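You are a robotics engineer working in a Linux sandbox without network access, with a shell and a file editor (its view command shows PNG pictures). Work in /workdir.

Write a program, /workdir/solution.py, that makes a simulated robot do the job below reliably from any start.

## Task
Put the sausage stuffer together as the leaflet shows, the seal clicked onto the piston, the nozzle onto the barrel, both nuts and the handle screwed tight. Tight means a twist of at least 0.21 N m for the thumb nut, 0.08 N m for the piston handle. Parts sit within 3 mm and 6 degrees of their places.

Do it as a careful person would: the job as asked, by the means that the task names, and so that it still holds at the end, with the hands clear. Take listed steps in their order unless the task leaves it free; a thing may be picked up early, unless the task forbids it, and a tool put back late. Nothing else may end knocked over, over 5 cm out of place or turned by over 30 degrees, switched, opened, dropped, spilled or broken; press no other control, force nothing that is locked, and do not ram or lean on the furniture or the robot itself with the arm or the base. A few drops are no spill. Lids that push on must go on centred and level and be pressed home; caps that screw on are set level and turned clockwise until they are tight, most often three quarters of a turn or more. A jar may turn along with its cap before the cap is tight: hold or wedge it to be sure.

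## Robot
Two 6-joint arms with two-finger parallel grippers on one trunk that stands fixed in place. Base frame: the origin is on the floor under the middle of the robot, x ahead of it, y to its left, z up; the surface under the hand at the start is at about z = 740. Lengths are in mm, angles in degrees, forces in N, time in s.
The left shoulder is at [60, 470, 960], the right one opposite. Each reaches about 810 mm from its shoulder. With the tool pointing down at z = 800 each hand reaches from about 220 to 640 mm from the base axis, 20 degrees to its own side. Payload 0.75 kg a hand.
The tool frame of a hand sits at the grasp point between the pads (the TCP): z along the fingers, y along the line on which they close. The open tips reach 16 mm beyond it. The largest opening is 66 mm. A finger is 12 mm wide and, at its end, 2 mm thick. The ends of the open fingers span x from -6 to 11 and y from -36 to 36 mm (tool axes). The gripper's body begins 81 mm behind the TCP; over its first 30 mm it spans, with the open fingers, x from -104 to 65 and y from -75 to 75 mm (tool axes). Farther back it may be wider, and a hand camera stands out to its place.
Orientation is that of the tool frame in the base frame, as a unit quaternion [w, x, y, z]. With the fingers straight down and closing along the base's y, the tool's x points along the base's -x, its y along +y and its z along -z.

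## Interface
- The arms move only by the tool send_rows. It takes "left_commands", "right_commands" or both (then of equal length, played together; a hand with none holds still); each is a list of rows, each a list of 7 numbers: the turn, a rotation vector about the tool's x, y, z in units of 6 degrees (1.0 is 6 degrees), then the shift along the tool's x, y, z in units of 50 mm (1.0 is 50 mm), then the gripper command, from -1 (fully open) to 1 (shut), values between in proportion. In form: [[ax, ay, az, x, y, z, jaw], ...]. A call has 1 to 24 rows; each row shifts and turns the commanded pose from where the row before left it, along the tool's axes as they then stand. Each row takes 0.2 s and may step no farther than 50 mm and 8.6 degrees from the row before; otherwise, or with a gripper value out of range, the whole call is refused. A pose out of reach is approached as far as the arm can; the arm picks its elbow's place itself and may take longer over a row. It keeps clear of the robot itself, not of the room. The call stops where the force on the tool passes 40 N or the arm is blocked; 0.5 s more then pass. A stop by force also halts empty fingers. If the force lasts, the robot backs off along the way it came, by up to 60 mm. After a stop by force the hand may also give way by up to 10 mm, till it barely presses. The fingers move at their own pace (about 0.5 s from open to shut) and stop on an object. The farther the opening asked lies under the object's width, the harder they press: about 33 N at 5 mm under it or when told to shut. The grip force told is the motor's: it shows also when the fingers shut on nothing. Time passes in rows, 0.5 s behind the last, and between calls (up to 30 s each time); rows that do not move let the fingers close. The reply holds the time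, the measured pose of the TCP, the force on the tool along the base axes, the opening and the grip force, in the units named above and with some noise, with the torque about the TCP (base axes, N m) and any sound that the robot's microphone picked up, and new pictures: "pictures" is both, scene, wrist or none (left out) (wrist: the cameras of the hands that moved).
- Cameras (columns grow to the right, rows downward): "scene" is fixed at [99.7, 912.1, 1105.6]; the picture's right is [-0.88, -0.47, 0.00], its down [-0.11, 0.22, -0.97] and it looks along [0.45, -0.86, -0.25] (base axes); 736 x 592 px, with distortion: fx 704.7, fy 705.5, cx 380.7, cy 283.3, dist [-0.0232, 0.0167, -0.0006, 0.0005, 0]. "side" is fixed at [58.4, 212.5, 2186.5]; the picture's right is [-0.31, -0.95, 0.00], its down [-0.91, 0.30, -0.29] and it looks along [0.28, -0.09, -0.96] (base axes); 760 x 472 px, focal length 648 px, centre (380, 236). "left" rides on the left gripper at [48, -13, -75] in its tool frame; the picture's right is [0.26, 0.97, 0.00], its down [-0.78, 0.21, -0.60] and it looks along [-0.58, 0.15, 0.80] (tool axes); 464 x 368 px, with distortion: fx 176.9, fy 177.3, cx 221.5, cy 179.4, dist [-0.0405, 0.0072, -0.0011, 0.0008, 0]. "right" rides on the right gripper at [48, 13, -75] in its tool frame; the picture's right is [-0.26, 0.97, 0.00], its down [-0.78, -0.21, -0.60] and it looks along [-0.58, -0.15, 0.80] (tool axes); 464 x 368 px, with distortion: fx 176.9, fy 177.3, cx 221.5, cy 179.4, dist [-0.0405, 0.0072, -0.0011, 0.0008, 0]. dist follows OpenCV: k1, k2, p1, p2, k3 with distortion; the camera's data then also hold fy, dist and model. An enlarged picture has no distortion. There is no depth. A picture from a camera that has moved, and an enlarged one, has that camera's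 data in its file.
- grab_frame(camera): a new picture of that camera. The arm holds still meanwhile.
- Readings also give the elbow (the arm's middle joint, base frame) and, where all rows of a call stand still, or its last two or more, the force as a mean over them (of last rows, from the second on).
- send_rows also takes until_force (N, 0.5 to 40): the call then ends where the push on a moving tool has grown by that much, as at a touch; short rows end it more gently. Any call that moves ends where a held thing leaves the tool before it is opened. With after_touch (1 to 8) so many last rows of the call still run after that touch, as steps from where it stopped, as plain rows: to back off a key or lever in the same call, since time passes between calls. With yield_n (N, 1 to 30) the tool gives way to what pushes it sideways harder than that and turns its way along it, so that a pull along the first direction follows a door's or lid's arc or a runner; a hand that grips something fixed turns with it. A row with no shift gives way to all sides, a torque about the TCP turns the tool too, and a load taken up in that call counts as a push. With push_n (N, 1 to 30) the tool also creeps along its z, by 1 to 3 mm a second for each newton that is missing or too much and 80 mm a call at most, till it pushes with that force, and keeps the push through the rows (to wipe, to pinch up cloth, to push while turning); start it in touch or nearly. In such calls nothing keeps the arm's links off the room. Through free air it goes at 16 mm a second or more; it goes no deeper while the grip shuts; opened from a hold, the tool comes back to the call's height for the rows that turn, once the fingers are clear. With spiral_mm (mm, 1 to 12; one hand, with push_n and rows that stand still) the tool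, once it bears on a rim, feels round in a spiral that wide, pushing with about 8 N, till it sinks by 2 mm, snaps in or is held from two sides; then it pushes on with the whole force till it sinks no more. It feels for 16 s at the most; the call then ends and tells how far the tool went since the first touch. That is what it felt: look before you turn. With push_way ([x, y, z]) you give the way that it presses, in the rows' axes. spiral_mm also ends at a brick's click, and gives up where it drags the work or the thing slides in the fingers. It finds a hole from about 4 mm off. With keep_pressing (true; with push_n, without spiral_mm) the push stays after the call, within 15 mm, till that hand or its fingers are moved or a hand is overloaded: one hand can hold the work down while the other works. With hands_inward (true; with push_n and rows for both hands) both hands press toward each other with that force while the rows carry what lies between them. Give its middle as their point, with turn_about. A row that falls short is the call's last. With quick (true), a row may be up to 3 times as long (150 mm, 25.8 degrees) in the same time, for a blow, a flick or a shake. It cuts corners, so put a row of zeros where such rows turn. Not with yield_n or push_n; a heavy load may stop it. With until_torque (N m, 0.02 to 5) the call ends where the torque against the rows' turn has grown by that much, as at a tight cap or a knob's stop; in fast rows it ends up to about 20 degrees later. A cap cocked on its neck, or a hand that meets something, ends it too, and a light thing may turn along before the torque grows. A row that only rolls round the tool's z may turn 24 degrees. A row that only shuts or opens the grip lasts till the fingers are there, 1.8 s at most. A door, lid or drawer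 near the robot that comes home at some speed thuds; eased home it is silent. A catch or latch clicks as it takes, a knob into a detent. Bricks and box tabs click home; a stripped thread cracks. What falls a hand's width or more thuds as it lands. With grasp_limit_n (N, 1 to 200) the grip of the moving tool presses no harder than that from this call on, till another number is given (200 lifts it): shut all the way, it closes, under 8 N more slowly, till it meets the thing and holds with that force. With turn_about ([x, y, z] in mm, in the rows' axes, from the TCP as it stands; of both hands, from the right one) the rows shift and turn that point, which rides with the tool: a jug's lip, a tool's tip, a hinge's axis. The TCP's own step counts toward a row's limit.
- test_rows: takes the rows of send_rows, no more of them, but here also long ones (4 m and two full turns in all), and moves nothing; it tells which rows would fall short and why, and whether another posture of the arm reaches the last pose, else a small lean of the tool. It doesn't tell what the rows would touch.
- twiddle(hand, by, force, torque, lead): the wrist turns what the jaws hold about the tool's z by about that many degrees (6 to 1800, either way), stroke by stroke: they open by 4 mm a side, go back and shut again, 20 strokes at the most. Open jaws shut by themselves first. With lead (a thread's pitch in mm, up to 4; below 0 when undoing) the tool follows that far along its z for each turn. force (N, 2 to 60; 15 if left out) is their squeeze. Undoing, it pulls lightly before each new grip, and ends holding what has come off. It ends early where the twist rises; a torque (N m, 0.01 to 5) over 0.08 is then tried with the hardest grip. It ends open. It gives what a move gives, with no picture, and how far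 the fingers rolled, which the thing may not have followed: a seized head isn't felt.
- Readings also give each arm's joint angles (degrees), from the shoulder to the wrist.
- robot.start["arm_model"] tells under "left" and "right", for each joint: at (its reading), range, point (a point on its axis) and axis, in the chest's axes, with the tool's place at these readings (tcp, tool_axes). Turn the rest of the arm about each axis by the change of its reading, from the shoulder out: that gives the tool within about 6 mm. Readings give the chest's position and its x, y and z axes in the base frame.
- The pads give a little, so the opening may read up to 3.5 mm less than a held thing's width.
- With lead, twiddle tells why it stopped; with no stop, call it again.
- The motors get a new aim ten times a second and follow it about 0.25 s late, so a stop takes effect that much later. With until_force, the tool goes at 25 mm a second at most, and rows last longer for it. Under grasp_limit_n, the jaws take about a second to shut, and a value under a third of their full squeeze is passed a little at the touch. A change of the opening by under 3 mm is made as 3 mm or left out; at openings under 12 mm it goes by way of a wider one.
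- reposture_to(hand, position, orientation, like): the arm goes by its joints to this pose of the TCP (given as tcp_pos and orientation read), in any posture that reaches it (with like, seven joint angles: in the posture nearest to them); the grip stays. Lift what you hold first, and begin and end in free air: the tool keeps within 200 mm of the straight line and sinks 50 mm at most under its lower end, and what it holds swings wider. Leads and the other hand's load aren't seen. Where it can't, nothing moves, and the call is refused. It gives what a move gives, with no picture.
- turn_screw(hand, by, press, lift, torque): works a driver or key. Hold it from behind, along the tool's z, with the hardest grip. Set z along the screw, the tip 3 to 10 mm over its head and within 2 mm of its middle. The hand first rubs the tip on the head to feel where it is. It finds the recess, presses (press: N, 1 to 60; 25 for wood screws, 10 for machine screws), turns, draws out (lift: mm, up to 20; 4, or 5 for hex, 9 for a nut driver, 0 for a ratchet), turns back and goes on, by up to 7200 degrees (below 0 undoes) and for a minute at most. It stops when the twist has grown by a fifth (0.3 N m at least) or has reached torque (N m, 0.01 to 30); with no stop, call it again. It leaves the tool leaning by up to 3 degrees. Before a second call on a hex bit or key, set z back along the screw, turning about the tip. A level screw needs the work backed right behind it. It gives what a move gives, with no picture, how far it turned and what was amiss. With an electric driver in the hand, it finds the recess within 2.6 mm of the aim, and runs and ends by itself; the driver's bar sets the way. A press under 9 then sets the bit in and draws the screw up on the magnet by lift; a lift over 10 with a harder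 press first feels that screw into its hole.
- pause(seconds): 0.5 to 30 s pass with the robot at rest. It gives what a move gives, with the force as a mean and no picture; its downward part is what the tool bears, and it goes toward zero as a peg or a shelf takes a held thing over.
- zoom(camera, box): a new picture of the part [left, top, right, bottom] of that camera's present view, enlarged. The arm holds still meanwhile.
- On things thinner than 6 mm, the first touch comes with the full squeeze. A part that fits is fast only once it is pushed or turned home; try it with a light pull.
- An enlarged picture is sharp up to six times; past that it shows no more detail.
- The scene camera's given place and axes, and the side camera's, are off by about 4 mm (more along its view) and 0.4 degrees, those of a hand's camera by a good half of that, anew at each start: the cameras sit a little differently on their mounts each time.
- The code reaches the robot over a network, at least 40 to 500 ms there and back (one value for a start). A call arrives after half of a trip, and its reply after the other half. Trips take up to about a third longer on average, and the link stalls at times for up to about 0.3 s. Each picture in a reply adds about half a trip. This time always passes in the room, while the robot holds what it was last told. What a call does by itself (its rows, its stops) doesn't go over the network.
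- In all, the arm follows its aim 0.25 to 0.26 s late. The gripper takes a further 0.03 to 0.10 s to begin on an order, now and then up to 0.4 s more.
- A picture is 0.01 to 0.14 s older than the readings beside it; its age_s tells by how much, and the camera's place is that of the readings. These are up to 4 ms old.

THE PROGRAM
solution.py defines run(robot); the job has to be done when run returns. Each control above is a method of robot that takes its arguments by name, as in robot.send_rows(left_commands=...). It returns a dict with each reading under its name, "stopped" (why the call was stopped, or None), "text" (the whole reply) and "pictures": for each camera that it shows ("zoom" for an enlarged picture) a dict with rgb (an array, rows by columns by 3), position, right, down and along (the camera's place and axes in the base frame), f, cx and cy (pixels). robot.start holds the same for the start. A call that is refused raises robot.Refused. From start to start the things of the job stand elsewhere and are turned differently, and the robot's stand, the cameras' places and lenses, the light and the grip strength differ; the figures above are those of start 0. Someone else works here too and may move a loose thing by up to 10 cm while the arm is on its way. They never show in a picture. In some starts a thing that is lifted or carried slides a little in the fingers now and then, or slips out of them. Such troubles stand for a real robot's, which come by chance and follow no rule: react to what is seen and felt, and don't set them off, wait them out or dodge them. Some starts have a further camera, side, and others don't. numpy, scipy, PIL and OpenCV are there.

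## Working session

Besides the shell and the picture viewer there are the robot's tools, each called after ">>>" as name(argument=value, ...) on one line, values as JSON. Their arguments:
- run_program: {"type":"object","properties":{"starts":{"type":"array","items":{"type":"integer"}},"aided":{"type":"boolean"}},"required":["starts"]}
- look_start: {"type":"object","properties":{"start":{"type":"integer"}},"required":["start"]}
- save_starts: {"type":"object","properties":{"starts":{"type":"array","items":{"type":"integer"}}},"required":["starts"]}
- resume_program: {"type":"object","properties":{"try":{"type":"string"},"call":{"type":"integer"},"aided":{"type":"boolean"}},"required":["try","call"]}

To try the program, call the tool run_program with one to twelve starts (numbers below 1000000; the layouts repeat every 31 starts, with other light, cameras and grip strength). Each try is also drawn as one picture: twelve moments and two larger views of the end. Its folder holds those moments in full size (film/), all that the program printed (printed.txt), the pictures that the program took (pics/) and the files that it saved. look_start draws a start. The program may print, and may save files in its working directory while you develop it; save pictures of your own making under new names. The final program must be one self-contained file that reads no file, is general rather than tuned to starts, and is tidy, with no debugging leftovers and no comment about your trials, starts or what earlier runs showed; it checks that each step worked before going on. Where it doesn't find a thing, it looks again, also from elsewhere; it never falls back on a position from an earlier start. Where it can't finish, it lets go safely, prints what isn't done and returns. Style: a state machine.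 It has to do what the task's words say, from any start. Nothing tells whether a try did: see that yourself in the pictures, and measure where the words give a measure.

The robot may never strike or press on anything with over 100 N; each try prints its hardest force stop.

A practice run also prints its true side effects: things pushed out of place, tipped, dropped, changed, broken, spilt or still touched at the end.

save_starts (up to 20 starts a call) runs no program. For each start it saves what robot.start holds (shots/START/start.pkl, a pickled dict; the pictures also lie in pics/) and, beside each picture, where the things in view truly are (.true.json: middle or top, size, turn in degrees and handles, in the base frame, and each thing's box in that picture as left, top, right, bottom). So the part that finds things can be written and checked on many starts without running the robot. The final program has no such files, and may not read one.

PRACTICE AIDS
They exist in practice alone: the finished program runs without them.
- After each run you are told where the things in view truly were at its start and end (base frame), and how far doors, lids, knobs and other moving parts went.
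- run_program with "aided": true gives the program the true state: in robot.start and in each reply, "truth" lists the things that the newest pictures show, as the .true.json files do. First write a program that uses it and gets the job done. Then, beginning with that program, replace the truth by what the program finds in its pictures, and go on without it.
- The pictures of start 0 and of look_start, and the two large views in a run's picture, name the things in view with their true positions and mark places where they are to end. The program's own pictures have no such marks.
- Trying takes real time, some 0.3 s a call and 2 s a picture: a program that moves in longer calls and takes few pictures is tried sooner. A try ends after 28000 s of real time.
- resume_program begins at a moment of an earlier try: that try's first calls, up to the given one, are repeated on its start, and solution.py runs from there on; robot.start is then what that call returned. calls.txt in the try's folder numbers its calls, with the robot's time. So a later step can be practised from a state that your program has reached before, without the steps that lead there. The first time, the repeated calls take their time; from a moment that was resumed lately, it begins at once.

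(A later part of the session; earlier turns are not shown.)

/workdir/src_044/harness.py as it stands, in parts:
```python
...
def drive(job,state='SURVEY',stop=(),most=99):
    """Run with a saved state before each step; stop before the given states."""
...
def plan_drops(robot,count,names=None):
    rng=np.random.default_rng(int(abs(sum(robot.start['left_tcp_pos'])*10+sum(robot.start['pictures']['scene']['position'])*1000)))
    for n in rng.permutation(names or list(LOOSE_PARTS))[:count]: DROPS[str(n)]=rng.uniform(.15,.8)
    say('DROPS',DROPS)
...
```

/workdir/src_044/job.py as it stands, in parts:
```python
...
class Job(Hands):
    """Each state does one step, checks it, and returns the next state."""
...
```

```bash
cd /workdir && cat src/find.py src/world.py
```

```text
from rig import *

# ----------------------------------------------------------------- finding

HIGH_SLANTS = ((90, -28), (78, -15), (63, 0), (48, 15))
LEVEL, LEANING = (25, 25, 0.4, 0.3, 0.3, 8), (25, 25, 3, 7, 7, 8)
LIKELY, SURE, CERTAIN = 0.45, 0.55, 0.75
Sighting = namedtuple("Sighting", "sure merit fit rest guess slack")


def region(middle, half):
    """Least and greatest x and y of a piece of the table."""
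    return np.array(middle[:2]) - half, np.array(middle[:2]) + half


def lattice(low, high, step):
    counts = np.ceil((high - low) / step).astype(int)
    return low + (np.indices(counts).reshape(2, -1).T + 0.5) * (high - low) / counts


def cover(area, margin):
    """Points just over the table in and round an area."""
    return np.pad(lattice(area[0] - margin, area[1] + margin, 40), ((0, 0), (0, 1)), constant_values=TABLE + 10)


def sweep(world, picture, camera, name, area, rests):
    """Where in an area a part's outline agrees best with a picture: scores, rests and poses, the best first."""
    back, found = inv(world.pose(camera + " camera")), []
    scale = picture.f / np.linalg.norm(apply(back, [*np.mean(area, 0), TABLE]))
    radius = MESH[kind_of(name)].radius
    level = int(np.clip(np.log2(radius * scale / 9), 1, 3))
    step = 1.4 * 2 ** level / scale
    half = (area[1] - area[0]) / np.ceil((area[1] - area[0]) / 150) / 2
    for cell in lattice(*area, 150):
        places = np.pad(lattice(cell - half, cell + half, step), ((0, 0), (0, 1)))
        places[:, 2] = TABLE if kind_of(name) in ("base", "tray") else floor_height(world, places)
        for rest in rests:
            count = 1 if rest.period == 1 else int(radius / step / 2) + 1
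            turns = np.array([rz(angle) for angle in (np.arange(count) + 0.5) * 30 / count - 15])
            for yaw in range(0, rest.period, 30):
                T = back @ shift(*cell, TABLE) @ rz(yaw) @ rest.pose
                outline = Outline(picture, world.meshes(name), T, spacing=max(3, radius * scale / 7), margin=1e4)
                poses = np.tile(turns @ rz(yaw) @ rest.pose, (len(places), 1, 1))
                poses[:, :3, 3] += np.repeat(places, count, 0)
                if len(outline) >= 12:
                    scores = outline.even(T, 2.5 * 2 ** level).scores(T, back @ poses, level)
                    found.append((scores.max(), rest, poses[scores.argmax()]))
    return sorted(found, key=lambda option: -option[0]), step


def best_guesses(found, most):
    """The leading results of a sweep, at most so many for each rest."""
    guesses = {}
    for score, rest, T in found:
        if score > 0.75 * found[0][0]:
            guesses.setdefault(id(rest), []).append((rest, T))
    return [guess for alike in guesses.values() for guess in alike[:most]]


def is_red(picture, group, T):
    """Whether a picture is red just inside an outline."""
    pixels, normals, _ = Outline(picture, group, T).project(T)
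    tones = picture.sample((pixels - 2.5 * normals)[None])[0]
    return np.percentile(tones[:, 0] / tones[:, 1], 70) > 1.35


class Finder(Rig):
    """Looking for things whose place is not known."""

    def unexplained(self, picture, camera, name):
        """A picture without the edges of the other things that are known."""
        world, eye = self.world, camera + " camera"
        rims = [(RIM_MESH, world.relative(tray, eye)[0]) for tray in TRAYS if tray in world.parts and tray != name]
        return picture.without(world.screens(eye, name) + rims)

    def suppose(self, name, rest, T, slack):
        self.world.put(name, T, (0.01, 0.01, 0.01, 0.01, 0.01, 12 if kind_of(name) in ("nut", "piston") else 0.01))
        self.world.loosen(name, slack, inv(rest.pose))

    def try_pose(self, picture, camera, name, rest, T, step, slack):
        """Fit a part to a picture, about where a sweep has seen it."""
        world, middle = self.world, MESH[kind_of(name)].middle
        self.suppose(name, rest, T, slack)
        expected, covariance, _ = world.expect(name, camera + " camera")
        ray = unit(expected[:3, :3].T @ apply(expected, middle))
        across = (np.eye(3) - np.outer(ray, ray)) @ carry(frame(middle))[:3]
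        covariance = np.linalg.inv(np.linalg.inv(covariance) + across.T @ across / (0.6 * step) ** 2)
        screens = world.screens(camera + " camera", name)
        fit = Fit(picture, world.meshes(name), expected, covariance, screens)
        if fit.count:
            outline = Outline(picture, world.meshes(name), fit.pose, screens).even(fit.pose, 6)
            fit.score = float(outline.scores(fit.pose, fit.pose[None], 0)[0])
        return fit

    def bear_out(self, picture, camera, name, rest, T, step, slack):
        """How well a picture shows a part at about a guessed pose."""
        world, kind, eye = self.world, kind_of(name), camera + " camera"
        fit, angle = self.try_pose(picture, camera, name, rest, T, step, slack), 0
        if fit.score > LIKELY and fit.count > 40 and kind in PLAIN:
            group = [(MESH[kind_of(part)], local) for part, local in world.group(name)]
            angle = facing(picture, group, fit.pose, world.screens(eye, name) * (kind == "barrel"), PLAIN[kind])
            if angle is not None:
                T = T @ rz(angle + untwist(inv(world.relative(name, eye)[0]) @ fit.pose)[5])
                fit = self.try_pose(picture, camera, name, rest, T, step, slack)
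        points = apply(fit.pose, PART_POINTS[kind])
        framed = (abs(picture.pixel(points) / picture.size - 0.5) < 0.5).all(1)
        shown = self.visible(camera, apply(world.pose(eye), points), name)
        sure = (angle is not None and fit.score > SURE and fit.count > 40 and fit.surprise < 4.5
                and framed.mean() > 0.8 and (kind == "tray" or (framed & shown).mean() > 0.6)
                and (kind not in ("bridge", "seal") or fit.score > 0.9 or is_red(picture, world.meshes(name), fit.pose)))
        return Sighting(sure, (1 if slack is LEVEL else 0.88) * fit.score * fit.count ** 0.35, fit, rest, T, slack)

    def examine(self, camera, name, guesses, step, rests):
        """Look closely at a place where a part may be, in one of the guessed poses. Returns the sightings."""
        world, kind = self.world, kind_of(name)
        box = self.frame_box(camera, np.concatenate([apply(T, PART_POINTS[kind]) for _, T in guesses]), 10)
        if box is None:
            return []
        picture, (rest, T) = self.zoom(camera, box), guesses[0]
        if len(rests) > 1:
            near = region((T @ inv(rest.pose))[:3, 3], 10 + MESH[kind].radius / 3)
            found = sweep(world, self.unexplained(picture, camera, name), camera, name, near, rests)[0]
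            guesses = guesses + best_guesses(found, 2)
        if kind == "tray":
            guesses = guesses + [(rest, frame(step * heading(angle)) @ T) for angle in range(0, 360, 90)]
        sightings = [self.bear_out(picture, camera, name, rest, T, step, slack) for rest, T in guesses
                     for slack in ((LEVEL,) if kind in ("base", "tray") else (LEVEL, LEANING))]
        world.forget(name)
        return [sighting for sighting in sightings if sighting.fit.score > LIKELY]

    def scan(self, camera, names, area, points, any_way_up):
        """Look for parts in an area with a camera from where it is; `points` have to be in the picture.
        Returns where it may have seen those that it isn't sure of."""
        world, eye, box, hunches = self.world, camera + " camera", self.frame_box(camera, points, 12), {}
        if box is None:
            return hunches
        picture = self.zoom(camera, box)
        for name in names:
            mesh, rests = MESH[kind_of(name)], RESTS[kind_of(name)][:None if any_way_up or name == "nozzle" else 1]
            found, step = sweep(world, self.unexplained(picture, camera, name), camera, name, area, rests)
            found, sightings = [option for option in found if option[0] > 0.3], []
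            rival = 0.9 * found[0][0] if found else 0
            for _ in range(4 if any_way_up else 2):
                if found and (found[0][0] > rival or not any(s.sure and s.fit.score > CERTAIN for s in sightings)):
                    middles = np.array([apply(T, mesh.middle) for _, _, T in found])
                    here = np.linalg.norm(middles - middles[0], axis=1) < 10 + min(mesh.radius / 3, 20)
                    guesses = best_guesses([option for option, near in zip(found, here) if near], 1)
                    sightings += self.examine(camera, name, guesses, step, rests)
                    found = [option for option, near in zip(found, here) if not near]
            best = max(sightings, key=lambda sighting: sighting[:2], default=None)
            if best and best.sure:
                self.suppose(name, best.rest, best.guess, best.slack)
                world.accept(eye, name, best.fit)
            elif best:
                hunches[name] = apply(world.pose(eye) @ best.fit.pose, mesh.middle)
        return hunches

    def overview(self, points, weights, earlier, hands=tuple(SIDE)):
        """Bring a free hand's camera high up to a place that is not among the `earlier` ones and from which
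        it sees most of the points. Returns that camera, or else the fixed one."""
        def missed():
            distance = np.linalg.norm(points - self.world.pose(hand + " camera")[:3, 3], axis=1)
            return 1 - np.average(self.visible(hand, points) * np.minimum(1, (380 / distance) ** 0.5), weights=weights)

        options = []
        for hand in [hand for hand in hands if not self.arms[hand].holding]:
            poses = [T for T in viewpoints(hand, points.mean(0), (300, 390, 480), HIGH_SLANTS)
                     if T[2, 3] > TABLE + 235 and all(gap(T, old)[0] > 90 for old in earlier)]
            options += self.rate_views(hand, poses, missed, 40)
        for _, hand, T in sorted(options, key=lambda option: option[0])[:6]:
            try:
                self.park(OTHER[hand])
                self.arms[hand].travel(T)
            except NoWay:
                continue
            earlier.append(T)
            return hand
        return "scene"

    def find(self, names, area, views=3, any_way_up=False):
        """Look for parts in an area from several sides. Returns whether all are known now."""
        earlier, margin = [], min(max(MESH[kind_of(name)].radius for name in names) * 0.7, 150)
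        points = cover(area, margin if kind_of(names[0]) in ("base", "tray") else 20)
        weights = np.ones(len(points))
        for _ in range(views):
            missing = [name for name in names if name not in self.world.parts]
            if missing:
                camera = self.overview(points, weights, earlier)
                hunches = self.scan(camera, missing, area, points, any_way_up)
                weights *= np.where(self.visible(camera, points), 0.3, 1)
                for name, middle in hunches.items():
                    near = ball(middle, MESH[kind_of(name)].radius + 25)
                    self.scan(self.overview(near, None, earlier), [name], region(middle, (30, 30)), near, any_way_up)
        return all(name in self.world.parts for name in names)
from see import *

# ------------------------------------------------------------- world model

CAMERA_MOUNT = {"left": frame((47.7, -12.6, -75), turn((-31.16, -24.0, 72.47))),
                "right": frame((47.7, 12.6, -75), turn((-25.66, -33.4, 100.8)))}
MID_POSTURE = np.array([40.0, 20.0, 85.0, 0.0, 70.0, 0.0])
DRIFT = np.array([0.04, 0.04, 0.06, 0.1, 0.1, 0.1])
# An arm's errors: joint offsets, their slopes, their local drift, the shoulder's pose, two link lengths.
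OFFSET, SLOPE, LOCAL, ROOT, LINKS = slice(0, 6), slice(6, 12), slice(12, 18), slice(18, 24), slice(24, 26)
ARM_SIGMA = np.r_[1.2, 1, 1, 3.5, 2.5, 2.5, 0.3, 0.4, 0.4, 0.3, 0.3, 0.1, DRIFT, 4, 4, 3, 0.6, 0.6, 0.01, 1.5, 1.5]
EXACT = (0.01,) * 6


class World:
    """A Kalman filter over a tree of frames: the arms' errors, the cameras and the parts."""

    def __init__(self):
        self.P = np.diag(np.tile(ARM_SIGMA, 2) ** 2)
        self.errors = {hand: np.zeros(len(ARM_SIGMA)) for hand in SIDE}
        self.slots = {hand + " wrist": slice(k * len(ARM_SIGMA), (k + 1) * len(ARM_SIGMA))
                      for k, hand in enumerate(SIDE)}
        self.joints, self.openings = {}, {}
        self.parents, self.locals, self.parts = {}, {}, []
        self.dead_ends, self.screwing = [], None
        for hand in SIDE:
            self.put(hand, np.eye(4), (0.4, 0.4, 0.7, 0.1, 0.1, 0.1), hand + " wrist")
            self.put(hand + " camera", CAMERA_MOUNT[hand], (2, 2, 4, 0.25, 0.25, 0.25), hand + " wrist")

    def put(self, name, local, sigmas, parent=None):
        """Set a frame anew, with the uncertainty `sigmas` in its own axes."""
        if name not in self.slots:
            self.slots[name] = slice(len(self.P), len(self.P) + 6)
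            self.P = np.pad(self.P, (0, 6))
        self.parents[name], self.locals[name] = parent, local
        self.parts = self.parts + [part for part in self.parents if kind_of(part) in MESH
                                   and part not in self.parts and self.rides_on(part, name)]
        self.P[self.slots[name]] = self.P[:, self.slots[name]] = 0
        self.loosen(name, sigmas)

    def forget(self, name):
        """A part, and all that is on it, is no longer known to be anywhere."""
        self.attach(name, None)
        self.parts = [part for part in self.parts if not self.rides_on(part, name)]

    def imagine(self, name, local, parent=None):
        """A copy for planning, with one part elsewhere."""
        other = copy.copy(self)
        other.locals, other.parents = {**self.locals, name: local}, {**self.parents, name: parent}
        other.parts = [*self.parts, *([] if name in self.parts else [name])]
        return other

    def loosen(self, name, sigmas, pivot=np.eye(4)):
        """A frame may have moved by `sigmas`, about the frame `pivot` fixed in it."""
        A = carry(inv(pivot))
        self.P[self.slots[name], self.slots[name]] += A @ np.diag(np.square(sigmas)) @ A.T

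    def pivot(self, name):
        """The frame in a part about which it is apt to move: the hand that holds it, or its middle, set level."""
        if self.parents[name] in SIDE:
            return inv(self.locals[name])
        return frame(MESH[kind_of(name)].middle * [1, 1, tilt_of(self.pose(name)) > 30], self.pose(name)[:3, :3].T)

    def loosened(self, name, sigmas):
        """A copy in which a part may have moved by `sigmas` about its pivot."""
        other = copy.copy(self)
        other.P = self.P.copy()
        other.loosen(name, sigmas, self.pivot(name))
        return other

    def spun(self, name, angle):
        """A copy in which a part has turned about its axis, without what is on it."""
        other, slot, A = self.loosened(name, EXACT), self.slots[name], carry(rz(angle))
        other.locals = {part: rz(-angle) @ T if self.parents[part] == name else T for part, T in self.locals.items()}
        other.locals[name] = self.locals[name] @ rz(angle)
        other.P[slot] = A @ other.P[slot]
        other.P[:, slot] = other.P[:, slot] @ A.T
        other.loosen(name, (0.5, 0.5, 0.2, 0.1, 0.1, 6))
        return other

    def attach(self, name, parent):
        """From now on the frame moves with another one (None: with the table)."""
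        self.locals[name], J = self.relative(name, parent)
        self.parents[name] = parent
        F = np.eye(len(self.P))
        F[self.slots[name]] = J
        self.P = F @ self.P @ F.T

    def move_joints(self, hand, q):
        if hand in self.joints:
            keep = math.exp(-0.5 * np.linalg.norm((q - self.joints[hand]) * [1, 1, 1, 0.5, 0.5, 0.3]) / 20)
            k = self.slots[hand + " wrist"].start + np.arange(LOCAL.start, LOCAL.stop)
            self.errors[hand][LOCAL] *= keep
            self.P[k] *= keep
            self.P[:, k] *= keep
            self.P[k, k] += (1 - keep ** 2) * DRIFT ** 2
        self.joints[hand] = q

    def wrist(self, hand, q, with_jacobian=False):
        """Where the tool frame truly is when the joints read q."""
        e, spread = self.errors[hand], (q - MID_POSTURE) / 60
        tool, points, axes = chain(hand, q + e[OFFSET] + e[SLOPE] * spread + e[LOCAL])
        links, root = unit(np.diff(points[1:4], axis=0)), frame(shoulder(hand))
        T = root @ twist(e[ROOT]) @ inv(root) @ frame(e[LINKS] @ links) @ tool
        if not with_jacobian:
            return T
        Rt = tool[:3, :3].T
        joints = np.vstack([Rt @ np.radians(cross(axes, tool[:3, 3] - points)).T, Rt @ axes.T])
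        return T, np.c_[joints, joints * spread, joints, carry(inv(root) @ tool), np.r_[Rt @ links.T, np.zeros((3, 2))]]

    def tool(self, hand, q):
        return self.wrist(hand, q) @ self.locals[hand]

    def solve(self, hand, T, near):
        """The joint readings near `near` at which the fingers truly have the pose T, or None."""
        q = near
        for _ in range(3):
            q = inverse(hand, T @ inv(self.tool(hand, q)) @ forward(hand, q), q)
            if q is None:
                break
        return q

    def postures(self, hand, T):
        """About the joint readings for each of many poses of the fingers."""
        e, root = self.errors[hand], frame(shoulder(hand))
        return inverses(hand, root @ inv(twist(e[ROOT])) @ inv(root) @ T) - e[OFFSET]

    def pose(self, name):
        if name is None:
            return np.eye(4)
        if name.endswith("wrist"):
            return self.wrist(name.split()[0], self.joints[name.split()[0]])
        return self.pose(self.parents[name]) @ self.locals[name]

    def locate(self, name):
        """A frame's pose, and its twist for a change of the state."""
        J = np.zeros((6, len(self.P)))
        if name is None:
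            return np.eye(4), J
        if name.endswith("wrist"):
            T, J[:, self.slots[name]] = self.wrist(name.split()[0], self.joints[name.split()[0]], True)
            return T, J
        T, J = self.locate(self.parents[name])
        J = carry(self.locals[name]) @ J
        J[:, self.slots[name]] += np.eye(6)
        return T @ self.locals[name], J

    def relative(self, name, other):
        (T, J), (S, K) = self.locate(name), self.locate(other)
        L = inv(S) @ T
        return L, J - carry(L) @ K

    def doubt(self, name, other=None, pivot=np.eye(4)):
        """The uncertainty of one frame (at `pivot`) against another."""
        J = carry(pivot) @ self.relative(name, other)[1]
        return np.sqrt(np.diag(J @ self.P @ J.T))

    def nudge(self, dx):
        for name, slot in self.slots.items():
            if name.endswith("wrist"):
                self.errors[name.split()[0]] += dx[slot]
            else:
                self.locals[name] = self.locals[name] @ twist(dx[slot])

    def update(self, name, other, measured, information, gradient=np.zeros(6), noise=np.zeros((6, 6))):
        """Take in a measured pose of one frame in another."""
        applied = np.zeros(len(self.P))
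        for _ in range(3):
            T, J = self.relative(name, other)
            gain = self.P @ J.T @ np.linalg.inv(np.eye(6) + information @ (J @ self.P @ J.T + noise))
            dx = gain @ (information @ (untwist(inv(T) @ measured) + J @ applied) + gradient)
            self.nudge(dx - applied)
            applied = dx
        self.P = self.P - gain @ information @ J @ self.P
        self.P = (self.P + self.P.T) / 2

    def rests(self, name, height, other=None, sigmas=(0.2, 0.15)):
        """Take in that a part stands level, with its origin at that height in another frame."""
        T = self.relative(name, other)[0]
        level = frame((T[0, 3], T[1, 3], height)) @ rz(yaw_of(T))
        self.update(name, other, level, np.diag([0, 0, sigmas[0] ** -2, sigmas[1] ** -2, sigmas[1] ** -2, 0]))

    def rides_on(self, name, carrier):
        return name is not None and (name == carrier or self.rides_on(self.parents.get(name), carrier))

    def footing(self, name):
        """The part at the bottom of the stack that a part is in; None if a hand holds it."""
        if name not in self.parts:
            return None
        return name if self.parents[name] is None else self.footing(self.parents[name])

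    def group(self, name, carrier=None):
        """The parts that move with a frame, with their poses in it (or in `carrier`)."""
        back = inv(self.pose(carrier or name))
        return [(part, back @ self.pose(part)) for part in self.parts if self.rides_on(part, name)]

    def meshes(self, name):
        return fingers(self.openings[name]) if name in SIDE else [(MESH[kind_of(name)], np.eye(4))]

    def screens(self, camera, without):
        """Everything that may hide something, in the camera's frame."""
        back = inv(self.pose(camera))
        found = [(mesh, back @ self.pose(name) @ local) for name in self.parts + list(SIDE)
                 if name != without and kind_of(name) != "tray" for mesh, local in self.meshes(name)]
        for hand in SIDE:
            if not camera.startswith(hand):
                points = chain(hand, self.joints[hand])[1]
                found.append((GRIPPER_MESH[hand], back @ self.pose(hand)))
                found += [(LINK_MESH, back @ frame(a, swing(UP, b - a))) for a, b in zip(points[1:3], points[2:4])]
        return found

    def expect(self, name, camera):
        """A thing's expected pose before a camera, its uncertainty, and the part of that due to the picture."""
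        T, J = self.relative(name, camera)
        ray = T[:3, :3].T @ T[:3, 3]
        noise = np.diag(np.square([0.12, 0.12, 0.12, 0.1, 0.1, 0.1]))
        noise[:3, :3] += np.outer(ray, ray) * 0.006 ** 2
        return T, J @ self.P @ J.T + noise, noise

    def fit(self, picture, camera, name):
        T, covariance, _ = self.expect(name, camera)
        return Fit(picture, self.meshes(name), T, covariance, self.screens(camera, name))

    def accept(self, camera, name, fit):
        self.update(name, camera, fit.pose, fit.information, fit.gradient, self.expect(name, camera)[2])
```

```bash
cd /workdir && cat dev_solution.py && cat > solution.py <<'E'
import sys; sys.path.insert(0,'/workdir/src')
from harness import *
def run(robot):
    job=Job(robot)
    plan_drops(robot,2,['barrel','barrel','barrel','piston','piston','nozzle','bridge','handle',NUTS[0],NUTS[1],'seal'])
    drive(job,most=12)
E
python3 -c "import solution"; cat rep.sh
```

```text
import sys; sys.path.insert(0,'/workdir/src')
from harness import *
def run(robot):
    job=Job(robot); drive(job,most=5)
#!/bin/bash
# rep.sh NNN : short report of a batch
for d in runs/$1_start*; do echo "== $d $(grep ^DROPS $d/log.txt | sed 's/\.\([0-9][0-9]\)[0-9]*/.\1/g')"; grep "^TROUBLE\|^ SHUN\|^END\|DROPPING\|RECOVERED\|MADE WAY\|Traceback\|Error" $d/log.txt | cut -c1-${2:-170}; done
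```

>>> run_program(starts=[62,63,64,65,67,68,69,70,71,72,73,74])

```text
start 62: the program ran to its end; ended at 1301 s after 933 calls; force stops 0; side effects: none; picture: runs/045_start62/film.png
truly, at the start (base frame, mm): stuffer base middle [444.0, -3.0, 826.0], turned 101.0 degrees; stuffer barrel middle [538.0, 399.0, 799.0], turned -94.0 degrees; stuffer piston middle [511.0, -387.0, 836.0], turned -87.0 degrees; guide bridge middle [409.0, -332.0, 751.0], turned -87.0 degrees; sausage nozzle middle [408.0, 272.0, 764.0], turned -94.0 degrees; piston seal middle [493.0, -255.0, 750.0], turned -122.0 degrees; thumb nut middle [444.0, 362.0, 754.0], turned -37.0 degrees; thumb nut middle [316.0, -336.0, 754.0], turned 141.0 degrees; piston handle middle [302.0, -152.0, 755.0], turned 72.0 degrees; parts tray middle [471.0, 343.0, 752.0], turned -94.0 degrees; leaflet middle [766.0, 308.0, 873.0], turned -87.0 degrees; parts tray middle [424.0, -331.0, 745.0], turned -87.0 degrees
truly, at the end (base frame, mm): stuffer base middle [373.0, -44.0, 826.0], turned 129.0 degrees; stuffer barrel middle [386.0, -34.0, 814.0], turned 128.0 degrees; stuffer piston middle [373.0, -45.0, 855.0], turned 122.0 degrees; guide bridge middle [373.0, -45.0, 897.0], turned -51.0 degrees; sausage nozzle middle [456.0, 21.0, 780.0], turned 129.0 degrees; piston seal middle [373.0, -45.0, 777.0], turned -122.0 degrees; thumb nut middle [326.0, 14.0, 914.0], turned 125.0 degrees; thumb nut middle [420.0, -102.0, 914.0], turned -74.0 degrees; piston handle middle [373.0, -45.0, 953.0], turned 152.0 degrees; parts tray middle [423.0, -331.0, 745.0], turned -87.0 degrees; parts tray middle [471.0, 343.0, 752.0], turned -94.0 degrees
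SURVEY
BASE
BASE
BASE
BARREL
NOZZLE
SEAL
PISTON
trouble: the piston was let fall
RECOVER
PISTON
trouble: the piston is not where it was
RECOVER
PISTON
BRIDGE
NUT
trouble: the first nut slipped out of the left hand
RECOVER
NUT
NUT
HANDLE
CHECK
the stuffer is together

start 63: the program ran to its end; ended at 1196 s after 809 calls; force stops 0; side effects: none; picture: runs/045_start63/film.png
truly, at the start (base frame, mm): stuffer base middle [452.0, 14.0, 826.0], turned 113.0 degrees; stuffer barrel middle [491.0, 368.0, 799.0], turned -92.0 degrees; stuffer piston middle [538.0, -381.0, 836.0], turned -78.0 degrees; guide bridge middle [454.0, -372.0, 751.0], turned 94.0 degrees; sausage nozzle middle [365.0, 237.0, 764.0], turned -92.0 degrees; piston seal middle [513.0, -263.0, 750.0], turned -78.0 degrees; thumb nut middle [295.0, 340.0, 754.0], turned 41.0 degrees; thumb nut middle [372.0, -300.0, 754.0], turned -78.0 degrees; piston handle middle [346.0, -382.0, 759.0], turned -14.0 degrees; parts tray middle [442.0, -340.0, 745.0], turned -78.0 degrees; parts tray middle [426.0, 310.0, 752.0], turned -92.0 degrees; oregano shaker middle [695.0, -251.0, 786.0], turned -90.0 degrees; fennel shaker middle [695.0, -327.0, 786.0], turned -90.0 degrees
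truly, at the end (base frame, mm): stuffer base middle [358.0, -39.0, 826.0], turned 111.0 degrees; stuffer barrel middle [373.0, -33.0, 814.0], turned 111.0 degrees; stuffer piston middle [357.0, -40.0, 855.0], turned -43.0 degrees; guide bridge middle [358.0, -40.0, 897.0], turned 111.0 degrees; sausage nozzle middle [456.0, -2.0, 781.0], turned 111.0 degrees; piston seal middle [357.0, -40.0, 777.0], turned -33.0 degrees; thumb nut middle [331.0, 31.0, 914.0], turned 107.0 degrees; thumb nut middle [385.0, -109.0, 914.0], turned 46.0 degrees; piston handle middle [357.0, -40.0, 953.0], turned -173.0 degrees; parts tray middle [442.0, -340.0, 745.0], turned -78.0 degrees; parts tray middle [425.0, 313.0, 752.0], turned -91.0 degrees
SURVEY
BASE
BASE
BASE
BASE
BARREL
trouble: the barrel was let fall
RECOVER
BASE
BARREL
NOZZLE
SEAL
PISTON
BRIDGE
NUT
NUT
HANDLE
CHECK
the stuffer is together

start 64: the program ran to its end; ended at 1013 s after 590 calls; force stops 0; side effects: none; picture: runs/045_start64/film.png
truly, at the start (base frame, mm): stuffer base middle [434.0, -30.0, 826.0], turned -78.0 degrees; stuffer barrel middle [403.0, 366.0, 799.0], turned -91.0 degrees; stuffer piston middle [404.0, -450.0, 836.0], turned -90.0 degrees; guide bridge middle [304.0, -389.0, 751.0], turned -90.0 degrees; sausage nozzle middle [278.0, 234.0, 764.0], turned -91.0 degrees; piston seal middle [386.0, -308.0, 750.0], turned -141.0 degrees; thumb nut middle [235.0, 353.0, 754.0], turned -106.0 degrees; thumb nut middle [245.0, -439.0, 754.0], turned -101.0 degrees; piston handle middle [299.0, -187.0, 755.0], turned -100.0 degrees; parts tray middle [338.0, 308.0, 752.0], turned -91.0 degrees; parts tray middle [319.0, -389.0, 745.0], turned -90.0 degrees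; oregano shaker middle [595.0, -301.0, 786.0], turned -90.0 degrees; checked napkin middle [661.0, -99.0, 764.0], its own corners [[566.0, -113.0, 741.0], [617.0, -16.0, 740.0], [700.0, -29.0, 741.0], [688.0, -230.0, 743.0]], 24% lying open; fennel shaker middle [595.0, -377.0, 786.0], turned -90.0 degrees
truly, at the end (base frame, mm): stuffer base middle [393.0, -46.0, 826.0], turned -65.0 degrees; stuffer barrel middle [378.0, -53.0, 814.0], turned -65.0 degrees; stuffer piston middle [393.0, -46.0, 855.0], turned -22.0 degrees; guide bridge middle [393.0, -46.0, 897.0], turned 115.0 degrees; sausage nozzle middle [298.0, -91.0, 780.0], turned -65.0 degrees; piston seal middle [393.0, -46.0, 777.0], turned -60.0 degrees; thumb nut middle [361.0, 22.0, 914.0], turned -54.0 degrees; thumb nut middle [442.0, -334.0, 754.0], turned 100.0 degrees; piston handle middle [299.0, -187.0, 755.0], turned -100.0 degrees; parts tray middle [319.0, -389.0, 745.0], turned -90.0 degrees; parts tray middle [338.0, 308.0, 752.0], turned -91.0 degrees; parmesan shaker middle [595.0, -453.0, 786.0], turned -90.0 degrees; fennel shaker middle [595.0, -377.0, 786.0], turned -90.0 degrees; chili shaker middle [595.0, -529.0, 786.0], turned -90.0 degrees; oregano shaker middle [595.0, -301.0, 786.0], turned -90.0 degrees; parts tray middle [595.0, -415.0, 745.0], turned -90.0 degrees
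SURVEY
BASE
BASE
BASE
BARREL
trouble: the barrel was let fall
RECOVER
BASE
BARREL
NOZZLE
SEAL
PISTON
BRIDGE
NUT
NUT
trouble: the second nut was let fall
RECOVER
NUT
trouble: the second nut can't be brought to its place
RECOVER
NUT
trouble: the second nut can't be brought to its place
BASE
NUT
trouble: the second nut can't be brought to its place
RECOVER
NUT
trouble: the second nut can't be brought to its place
BASE
NUT
trouble: the second nut can't be brought to its place
RECOVER
NUT
trouble: the second nut can't be brought to its place
GIVE UP
not done: second nut, handle

start 65: the program ran to its end; ended at 315 s after 135 calls; force stops 0; side effects: none; picture: runs/045_start65/film.png
truly, at the start (base frame, mm): stuffer base middle [501.0, -191.0, 826.0], turned -80.0 degrees; stuffer barrel middle [538.0, 195.0, 799.0], turned -94.0 degrees; stuffer piston middle [508.0, -588.0, 836.0], turned -94.0 degrees; guide bridge middle [368.0, -551.0, 751.0], turned -5.0 degrees; sausage nozzle middle [407.0, 70.0, 764.0], turned -94.0 degrees; piston seal middle [516.0, -468.0, 750.0], turned -94.0 degrees; thumb nut middle [358.0, 250.0, 754.0], turned -75.0 degrees; thumb nut middle [348.0, -338.0, 750.0], turned -131.0 degrees; piston handle middle [321.0, -440.0, 759.0], turned 79.0 degrees; parts tray middle [471.0, 140.0, 752.0], turned -94.0 degrees; parts tray middle [427.0, -522.0, 745.0], turned -94.0 degrees; oregano shaker middle [695.0, -451.0, 786.0], turned -90.0 degrees; fennel shaker middle [695.0, -527.0, 786.0], turned -90.0 degrees
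truly, at the end (base frame, mm): stuffer base middle [501.0, -191.0, 826.0], turned -80.0 degrees; stuffer barrel middle [471.0, -46.0, 775.0], turned 72.0 degrees; stuffer piston middle [508.0, -588.0, 836.0], turned -94.0 degrees; guide bridge middle [368.0, -551.0, 751.0], turned -5.0 degrees; sausage nozzle middle [424.0, 58.0, 760.0], turned -75.0 degrees; piston seal middle [516.0, -468.0, 750.0], turned -94.0 degrees; thumb nut middle [358.0, 250.0, 754.0], turned -75.0 degrees; thumb nut middle [348.0, -338.0, 750.0], turned -131.0 degrees; piston handle middle [321.0, -440.0, 759.0], turned 79.0 degrees; parts tray middle [427.0, -522.0, 745.0], turned -94.0 degrees
SURVEY
BASE
BARREL
trouble: the barrel was let fall
RECOVER
BASE
BARREL
trouble: the barrel can't be brought to its place
RECOVER
BASE
BARREL
trouble: the barrel can't be brought to its place
BASE
BARREL
trouble: the barrel can't be brought to its place
RECOVER
BASE
BARREL
trouble: the barrel can't be brought to its place
BASE
BARREL
trouble: the barrel can't be brought to its place
RECOVER
BASE
BARREL
trouble: the barrel can't be brought to its place
GIVE UP
not done: barrel, nozzle, seal, piston, bridge, first nut, second nut, handle

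start 67: the program ran to its end; ended at 1522 s after 919 calls; force stops 0; side effects: none; picture: runs/045_start67/film.png
truly, at the start (base frame, mm): stuffer base middle [507.0, -9.0, 826.0], turned -75.0 degrees; stuffer barrel middle [499.0, 391.0, 799.0], turned -88.0 degrees; stuffer piston middle [529.0, -420.0, 836.0], turned -153.0 degrees; guide bridge middle [433.0, -312.0, 751.0], turned -95.0 degrees; sausage nozzle middle [383.0, 252.0, 764.0], turned -88.0 degrees; piston seal middle [523.0, -294.0, 750.0], turned -117.0 degrees; thumb nut middle [513.0, 277.0, 754.0], turned 97.0 degrees; thumb nut middle [374.0, -348.0, 754.0], turned -82.0 degrees; piston handle middle [308.0, -297.0, 759.0], turned -114.0 degrees; parts tray middle [448.0, -314.0, 745.0], turned -95.0 degrees; parts tray middle [438.0, 329.0, 752.0], turned -88.0 degrees; oregano shaker middle [695.0, -251.0, 786.0], turned -90.0 degrees; fennel shaker middle [695.0, -327.0, 786.0], turned -90.0 degrees; parmesan shaker middle [695.0, -403.0, 786.0], turned -90.0 degrees; parts tray middle [695.0, -365.0, 745.0], turned -90.0 degrees
truly, at the end (base frame, mm): stuffer base middle [382.0, -35.0, 826.0], turned -66.0 degrees; stuffer barrel middle [367.0, -42.0, 814.0], turned -68.0 degrees; stuffer piston middle [382.0, -36.0, 855.0], turned 149.0 degrees; guide bridge middle [382.0, -36.0, 897.0], turned -66.0 degrees; sausage nozzle middle [285.0, -76.0, 781.0], turned -68.0 degrees; piston seal middle [382.0, -36.0, 777.0], turned 7.0 degrees; thumb nut middle [352.0, 33.0, 914.0], turned -112.0 degrees; thumb nut middle [412.0, -104.0, 914.0], turned 108.0 degrees; piston handle middle [382.0, -36.0, 953.0], turned 19.0 degrees; parts tray middle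 [438.0, 329.0, 752.0], turned -88.0 degrees; parts tray middle [448.0, -314.0, 745.0], turned -95.0 degrees
SURVEY
BASE
BASE
BASE
BASE
BASE
BARREL
NOZZLE
SEAL
PISTON
trouble: the piston was let fall
RECOVER
PISTON
BRIDGE
NUT
NUT
HANDLE
trouble: the handle was let fall
RECOVER
HANDLE
trouble: the handle can't be brought to its place
RECOVER
HANDLE
planning again: the handle can't be taken as planned
CHECK
the stuffer is together

start 68: the program ran to its end; ended at 312 s after 185 calls; force stops 0; side effects: none; picture: runs/045_start68/film.png
truly, at the start (base frame, mm): stuffer base middle [414.0, -97.0, 826.0], turned -170.0 degrees; stuffer barrel middle [397.0, 238.0, 799.0], turned -96.0 degrees; stuffer piston middle [402.0, -499.0, 836.0], turned 40.0 degrees; guide bridge middle [323.0, -436.0, 751.0], turned -97.0 degrees; sausage nozzle middle [263.0, 117.0, 764.0], turned -96.0 degrees; piston seal middle [420.0, -351.0, 750.0], turned -115.0 degrees; thumb nut middle [253.0, 199.0, 754.0], turned 5.0 degrees; thumb nut middle [246.0, -473.0, 754.0], turned -139.0 degrees; piston handle middle [238.0, -337.0, 759.0], turned -92.0 degrees; parts tray middle [328.0, 185.0, 752.0], turned -96.0 degrees; parts tray middle [338.0, -438.0, 745.0], turned -97.0 degrees; leaflet middle [681.0, 129.0, 873.0], turned -87.0 degrees; oregano shaker middle [595.0, -401.0, 786.0], turned -90.0 degrees; fennel shaker middle [595.0, -477.0, 786.0], turned -90.0 degrees; checked napkin middle [661.0, -199.0, 764.0], its own corners [[566.0, -213.0, 741.0], [617.0, -116.0, 740.0], [700.0, -129.0, 741.0], [688.0, -330.0, 743.0]], 24% lying open; parmesan shaker middle [595.0, -553.0, 786.0], turned -90.0 degrees
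truly, at the end (base frame, mm): stuffer base middle [332.0, -47.0, 826.0], turned 159.0 degrees; stuffer barrel middle [338.0, -31.0, 814.0], turned 159.0 degrees; stuffer piston middle [402.0, -499.0, 836.0], turned 40.0 degrees; guide bridge middle [323.0, -436.0, 751.0], turned -97.0 degrees; sausage nozzle middle [308.0, 119.0, 758.0], turned 126.0 degrees; piston seal middle [420.0, -351.0, 750.0], turned -115.0 degrees; thumb nut middle [253.0, 200.0, 754.0], turned 5.0 degrees; thumb nut middle [246.0, -473.0, 754.0], turned -139.0 degrees; piston handle middle [238.0, -337.0, 759.0], turned -92.0 degrees; parts tray middle [338.0, -438.0, 745.0], turned -97.0 degrees; parts tray middle [328.0, 186.0, 752.0], turned -96.0 degrees; oregano shaker middle [595.0, -401.0, 786.0], turned -90.0 degrees; fennel shaker middle [595.0, -477.0, 786.0], turned -90.0 degrees; parmesan shaker middle [595.0, -553.0, 786.0], turned -90.0 degrees; parts tray middle [595.0, -515.0, 745.0], turned -90.0 degrees
SURVEY
BASE
BASE
BARREL
NOZZLE
trouble: the nozzle was let fall
RECOVER
NOZZLE
trouble: the nozzle can't be brought to its place
RECOVER
NOZZLE
trouble: the nozzle can't be brought to its place
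BASE
NOZZLE
trouble: the nozzle can't be brought to its place
RECOVER
NOZZLE
trouble: the nozzle can't be brought to its place
BASE
NOZZLE
trouble: the nozzle can't be brought to its place
RECOVER
NOZZLE
trouble: the nozzle can't be brought to its place
GIVE UP
not done: nozzle, seal, piston, bridge, first nut, second nut, handle

start 69: the program ran to its end; ended at 1376 s after 843 calls; force stops 0; side effects: none; picture: runs/045_start69/film.png
truly, at the start (base frame, mm): stuffer base middle [440.0, -4.0, 826.0], turned 69.0 degrees; stuffer barrel middle [514.0, 374.0, 799.0], turned -92.0 degrees; stuffer piston middle [512.0, -375.0, 836.0], turned -90.0 degrees; guide bridge middle [412.0, -315.0, 751.0], turned -90.0 degrees; sausage nozzle middle [388.0, 243.0, 764.0], turned -92.0 degrees; piston seal middle [511.0, -255.0, 750.0], turned -90.0 degrees; thumb nut middle [332.0, 405.0, 754.0], turned 178.0 degrees; thumb nut middle [327.0, -430.0, 754.0], turned -138.0 degrees; piston handle middle [316.0, -198.0, 759.0], turned -65.0 degrees; parts tray middle [449.0, 316.0, 752.0], turned -92.0 degrees; parts tray middle [427.0, -315.0, 745.0], turned -90.0 degrees; oregano shaker middle [695.0, -251.0, 786.0], turned -90.0 degrees; leaflet middle [756.0, 362.0, 873.0], turned -82.0 degrees; fennel shaker middle [695.0, -327.0, 786.0], turned -90.0 degrees; parmesan shaker middle [695.0, -403.0, 786.0], turned -90.0 degrees; parts tray middle [695.0, -365.0, 745.0], turned -90.0 degrees
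truly, at the end (base frame, mm): stuffer base middle [352.0, -50.0, 826.0], turned 101.0 degrees; stuffer barrel middle [368.0, -47.0, 814.0], turned 101.0 degrees; stuffer piston middle [351.0, -51.0, 855.0], turned -2.0 degrees; guide bridge middle [351.0, -50.0, 897.0], turned -79.0 degrees; sausage nozzle middle [454.0, -29.0, 781.0], turned 101.0 degrees; piston seal middle [351.0, -51.0, 777.0], turned 160.0 degrees; thumb nut middle [337.0, 24.0, 914.0], turned -67.0 degrees; thumb nut middle [366.0, -123.0, 914.0], turned 116.0 degrees; piston handle middle [351.0, -51.0, 953.0], turned 68.0 degrees; parts tray middle [427.0, -315.0, 745.0], turned -90.0 degrees; parts tray middle [448.0, 316.0, 752.0], turned -92.0 degrees
SURVEY
BASE
BASE
BASE
BASE
BARREL
trouble: the barrel was let fall
RECOVER
BASE
BASE
BARREL
planning again: the barrel can't be taken as planned
NOZZLE
trouble: the nozzle was let fall
RECOVER
NOZZLE
SEAL
PISTON
BRIDGE
NUT
NUT
HANDLE
CHECK
the stuffer is together

start 70: the program ran to its end; ended at 1608 s after 880 calls; force stops 0; side effects: none; picture: runs/045_start70/film.png
truly, at the start (base frame, mm): stuffer base middle [524.0, -51.0, 826.0], turned -113.0 degrees; stuffer barrel middle [532.0, 359.0, 799.0], turned -89.0 degrees; stuffer piston middle [311.0, -457.0, 836.0], turned 140.0 degrees; guide bridge middle [435.0, -393.0, 751.0], turned -104.0 degrees; sausage nozzle middle [413.0, 222.0, 764.0], turned -89.0 degrees; piston seal middle [537.0, -337.0, 750.0], turned 177.0 degrees; thumb nut middle [555.0, 285.0, 754.0], turned 92.0 degrees; thumb nut middle [318.0, -326.0, 754.0], turned 57.0 degrees; piston handle middle [413.0, -289.0, 759.0], turned -109.0 degrees; parts tray middle [470.0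, 298.0, 752.0], turned -89.0 degrees; parts tray middle [449.0, -397.0, 745.0], turned -104.0 degrees; oregano shaker middle [695.0, -301.0, 786.0], turned -90.0 degrees; fennel shaker middle [695.0, -377.0, 786.0], turned -90.0 degrees
truly, at the end (base frame, mm): stuffer base middle [371.0, -47.0, 826.0], turned 143.0 degrees; stuffer barrel middle [381.0, -34.0, 814.0], turned 141.0 degrees; stuffer piston middle [371.0, -48.0, 855.0], turned -103.0 degrees; guide bridge middle [371.0, -48.0, 897.0], turned 142.0 degrees; sausage nozzle middle [436.0, 34.0, 781.0], turned 141.0 degrees; piston seal middle [371.0, -48.0, 777.0], turned 101.0 degrees; thumb nut middle [311.0, -2.0, 914.0], turned -123.0 degrees; thumb nut middle [431.0, -93.0, 914.0], turned -144.0 degrees; piston handle middle [371.0, -48.0, 953.0], turned 68.0 degrees; parts tray middle [449.0, -397.0, 745.0], turned -104.0 degrees; parts tray middle [469.0, 299.0, 752.0], turned -89.0 degrees
SURVEY
BASE
BASE
BASE
BASE
BASE
BASE
BARREL
NOZZLE
SEAL
PISTON
trouble: the piston was let fall
RECOVER
PISTON
BRIDGE
NUT
NUT
trouble: the second nut was let fall
RECOVER
NUT
HANDLE
trouble: the handle is not where it was
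RECOVER
HANDLE
CHECK
the stuffer is together

start 71: the program ran to its end; ended at 1193 s after 785 calls; force stops 0; side effects: none; picture: runs/045_start71/film.png
truly, at the start (base frame, mm): stuffer base middle [447.0, 64.0, 826.0], turned -50.0 degrees; stuffer barrel middle [472.0, 423.0, 799.0], turned -95.0 degrees; stuffer piston middle [472.0, -312.0, 836.0], turned 84.0 degrees; guide bridge middle [381.0, -281.0, 751.0], turned -78.0 degrees; sausage nozzle middle [338.0, 300.0, 764.0], turned -95.0 degrees; piston seal middle [475.0, -207.0, 750.0], turned -89.0 degrees; thumb nut middle [532.0, 301.0, 754.0], turned 144.0 degrees; thumb nut middle [272.0, -374.0, 754.0], turned -125.0 degrees; piston handle middle [260.0, -213.0, 759.0], turned -74.0 degrees; parts tray middle [403.0, 369.0, 752.0], turned -95.0 degrees; parts tray middle [391.0, -268.0, 745.0], turned -89.0 degrees; oregano shaker middle [645.0, -201.0, 786.0], turned -90.0 degrees; fennel shaker middle [645.0, -277.0, 786.0], turned -90.0 degrees
truly, at the end (base frame, mm): stuffer base middle [347.0, -12.0, 826.0], turned -141.0 degrees; stuffer barrel middle [336.0, 1.0, 814.0], turned -142.0 degrees; stuffer piston middle [347.0, -13.0, 855.0], turned 12.0 degrees; guide bridge middle [347.0, -13.0, 897.0], turned -141.0 degrees; sausage nozzle middle [282.0, 70.0, 781.0], turned -142.0 degrees; piston seal middle [347.0, -13.0, 777.0], turned -5.0 degrees; thumb nut middle [405.0, 35.0, 914.0], turned 14.0 degrees; thumb nut middle [288.0, -59.0, 914.0], turned -6.0 degrees; piston handle middle [347.0, -13.0, 953.0], turned -118.0 degrees; parts tray middle [403.0, 370.0, 752.0], turned -96.0 degrees; parts tray middle [391.0, -268.0, 745.0], turned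 -89.0 degrees; chili shaker middle [645.0, -429.0, 786.0], turned -90.0 degrees; parmesan shaker middle [645.0, -353.0, 786.0], turned -90.0 degrees
SURVEY
BASE
BASE
BASE
BARREL
trouble: the barrel was let fall
RECOVER
BASE
BARREL
NOZZLE
SEAL
PISTON
BRIDGE
NUT
NUT
HANDLE
CHECK
the stuffer is together

start 72: the program ran to its end; ended at 299 s after 185 calls; force stops 0; side effects: none; picture: runs/045_start72/film.png
truly, at the start (base frame, mm): stuffer base middle [379.0, 87.0, 826.0], turned 14.0 degrees; stuffer barrel middle [491.0, 458.0, 799.0], turned -91.0 degrees; stuffer piston middle [431.0, -382.0, 836.0], turned -14.0 degrees; guide bridge middle [358.0, -300.0, 751.0], turned -94.0 degrees; sausage nozzle middle [367.0, 325.0, 764.0], turned -91.0 degrees; piston seal middle [460.0, -210.0, 750.0], turned -91.0 degrees; thumb nut middle [379.0, 479.0, 754.0], turned 149.0 degrees; thumb nut middle [293.0, -321.0, 754.0], turned 131.0 degrees; piston handle middle [268.0, -190.0, 759.0], turned -145.0 degrees; parts tray middle [426.0, 399.0, 752.0], turned -91.0 degrees; leaflet middle [771.0, 327.0, 873.0], turned -86.0 degrees; parts tray middle [373.0, -301.0, 745.0], turned -94.0 degrees; oregano shaker middle [645.0, -201.0, 786.0], turned -90.0 degrees; fennel shaker middle [645.0, -277.0, 786.0], turned -90.0 degrees; checked napkin middle [711.0, 1.0, 764.0], its own corners [[616.0, -13.0, 741.0], [667.0, 84.0, 740.0], [750.0, 71.0, 741.0], [738.0, -130.0, 743.0]], 24% lying open
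truly, at the end (base frame, mm): stuffer base middle [293.0, 8.0, 826.0], turned 78.0 degrees; stuffer barrel middle [614.0, 224.0, 773.0], turned 131.0 degrees; stuffer piston middle [431.0, -382.0, 836.0], turned -14.0 degrees; guide bridge middle [358.0, -300.0, 751.0], turned -94.0 degrees; sausage nozzle middle [368.0, 325.0, 764.0], turned -91.0 degrees; piston seal middle [460.0, -210.0, 750.0], turned -91.0 degrees; thumb nut middle [379.0, 480.0, 754.0], turned 150.0 degrees; thumb nut middle [293.0, -321.0, 754.0], turned 131.0 degrees; piston handle middle [268.0, -190.0, 759.0], turned -145.0 degrees; parts tray middle [427.0, 399.0, 752.0], turned -91.0 degrees; parts tray middle [373.0, -301.0, 745.0], turned -94.0 degrees; chili shaker middle [645.0, -429.0, 786.0], turned -90.0 degrees; parmesan shaker middle [645.0, -353.0, 786.0], turned -90.0 degrees
SURVEY
BASE
BASE
BASE
BASE
BARREL
trouble: the barrel was let fall
RECOVER
BASE
BARREL
trouble: the barrel can't be brought to its place
RECOVER
BASE
BARREL
trouble: the barrel can't be brought to its place
BASE
BARREL
trouble: the barrel can't be brought to its place
RECOVER
BASE
BARREL
trouble: the barrel can't be brought to its place
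BASE
BARREL
trouble: the barrel can't be brought to its place
RECOVER
BASE
BARREL
trouble: the barrel can't be brought to its place
GIVE UP
not done: barrel, nozzle, seal, piston, bridge, first nut, second nut, handle

start 73: the program ran to its end; ended at 373 s after 193 calls; force stops 0; side effects: none; picture: runs/045_start73/film.png
truly, at the start (base frame, mm): stuffer base middle [391.0, 51.0, 826.0], turned 139.0 degrees; stuffer barrel middle [453.0, 466.0, 799.0], turned -87.0 degrees; stuffer piston middle [474.0, -361.0, 836.0], turned -87.0 degrees; guide bridge middle [375.0, -270.0, 751.0], turned 86.0 degrees; sausage nozzle middle [339.0, 326.0, 764.0], turned -87.0 degrees; piston seal middle [467.0, -241.0, 750.0], turned -87.0 degrees; thumb nut middle [270.0, 406.0, 754.0], turned 91.0 degrees; thumb nut middle [302.0, -346.0, 754.0], turned 26.0 degrees; piston handle middle [243.0, -308.0, 759.0], turned -90.0 degrees; parts tray middle [393.0, 403.0, 752.0], turned -87.0 degrees; parts tray middle [386.0, -306.0, 745.0], turned -87.0 degrees; leaflet middle [690.0, 407.0, 873.0], turned -95.0 degrees
truly, at the end (base frame, mm): stuffer base middle [318.0, -25.0, 826.0], turned 99.0 degrees; stuffer barrel middle [236.0, 107.0, 778.0], turned -110.0 degrees; stuffer piston middle [474.0, -361.0, 836.0], turned -87.0 degrees; guide bridge middle [375.0, -270.0, 751.0], turned 86.0 degrees; sausage nozzle middle [338.0, 328.0, 764.0], turned -88.0 degrees; piston seal middle [467.0, -241.0, 750.0], turned -87.0 degrees; thumb nut middle [270.0, 408.0, 754.0], turned 91.0 degrees; thumb nut middle [302.0, -346.0, 754.0], turned 26.0 degrees; piston handle middle [243.0, -308.0, 759.0], turned -90.0 degrees; parts tray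 middle [392.0, 405.0, 752.0], turned -88.0 degrees; parts tray middle [386.0, -306.0, 745.0], turned -87.0 degrees; chili shaker middle [645.0, -429.0, 786.0], turned -90.0 degrees; leaflet middle [690.0, 407.0, 873.0], turned -95.0 degrees
SURVEY
BASE
BASE
BASE
BARREL
trouble: the barrel was let fall
RECOVER
BASE
BARREL
trouble: the barrel can't be brought to its place
RECOVER
BASE
BARREL
trouble: the barrel can't be brought to its place
BASE
BARREL
trouble: the barrel can't be brought to its place
RECOVER
BASE
BARREL
trouble: the barrel can't be brought to its place
BASE
BARREL
trouble: the barrel can't be brought to its place
RECOVER
BASE
BARREL
trouble: the barrel can't be brought to its place
GIVE UP
not done: barrel, nozzle, seal, piston, bridge, first nut, second nut, handle

start 74: the program ran to its end; ended at 1581 s after 818 calls; force stops 0; side effects: none; picture: runs/045_start74/film.png
truly, at the start (base frame, mm): stuffer base middle [420.0, 57.0, 826.0], turned 170.0 degrees; stuffer barrel middle [460.0, 447.0, 799.0], turned -99.0 degrees; stuffer piston middle [463.0, -317.0, 836.0], turned -176.0 degrees; guide bridge middle [384.0, -274.0, 751.0], turned -90.0 degrees; sausage nozzle middle [320.0, 332.0, 764.0], turned -99.0 degrees; piston seal middle [469.0, -196.0, 750.0], turned 65.0 degrees; thumb nut middle [254.0, 475.0, 754.0], turned 9.0 degrees; thumb nut middle [326.0, -182.0, 754.0], turned -1.0 degrees; piston handle middle [284.0, -267.0, 759.0], turned 93.0 degrees; parts tray middle [399.0, -274.0, 745.0], turned -90.0 degrees; parts tray middle [389.0, 398.0, 752.0], turned -99.0 degrees; oregano shaker middle [645.0, -201.0, 786.0], turned -90.0 degrees; fennel shaker middle [645.0, -277.0, 786.0], turned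 -90.0 degrees
truly, at the end (base frame, mm): stuffer base middle [323.0, -32.0, 826.0], turned 170.0 degrees; stuffer barrel middle [326.0, -16.0, 814.0], turned 169.0 degrees; stuffer piston middle [323.0, -31.0, 855.0], turned -21.0 degrees; guide bridge middle [323.0, -31.0, 897.0], turned 170.0 degrees; sausage nozzle middle [343.0, 71.0, 781.0], turned 165.0 degrees; piston seal middle [323.0, -31.0, 777.0], turned 180.0 degrees; thumb nut middle [249.0, -19.0, 914.0], turned 46.0 degrees; thumb nut middle [397.0, -46.0, 914.0], turned 106.0 degrees; piston handle middle [323.0, -31.0, 953.0], turned -106.0 degrees; parts tray middle [389.0, 399.0, 752.0], turned -99.0 degrees; parts tray middle [399.0, -274.0, 745.0], turned -90.0 degrees; chili shaker middle [645.0, -429.0, 786.0], turned -90.0 degrees; parmesan shaker middle [645.0, -353.0, 786.0], turned -90.0 degrees
SURVEY
BASE
BASE
BASE
BARREL
trouble: the barrel was let fall
RECOVER
BASE
BARREL
NOZZLE
trouble: the nozzle slipped out of the left hand
RECOVER
NOZZLE
SEAL
PISTON
trouble: the piston was let fall
RECOVER
PISTON
BRIDGE
NUT
NUT
HANDLE
CHECK
the stuffer is together
```

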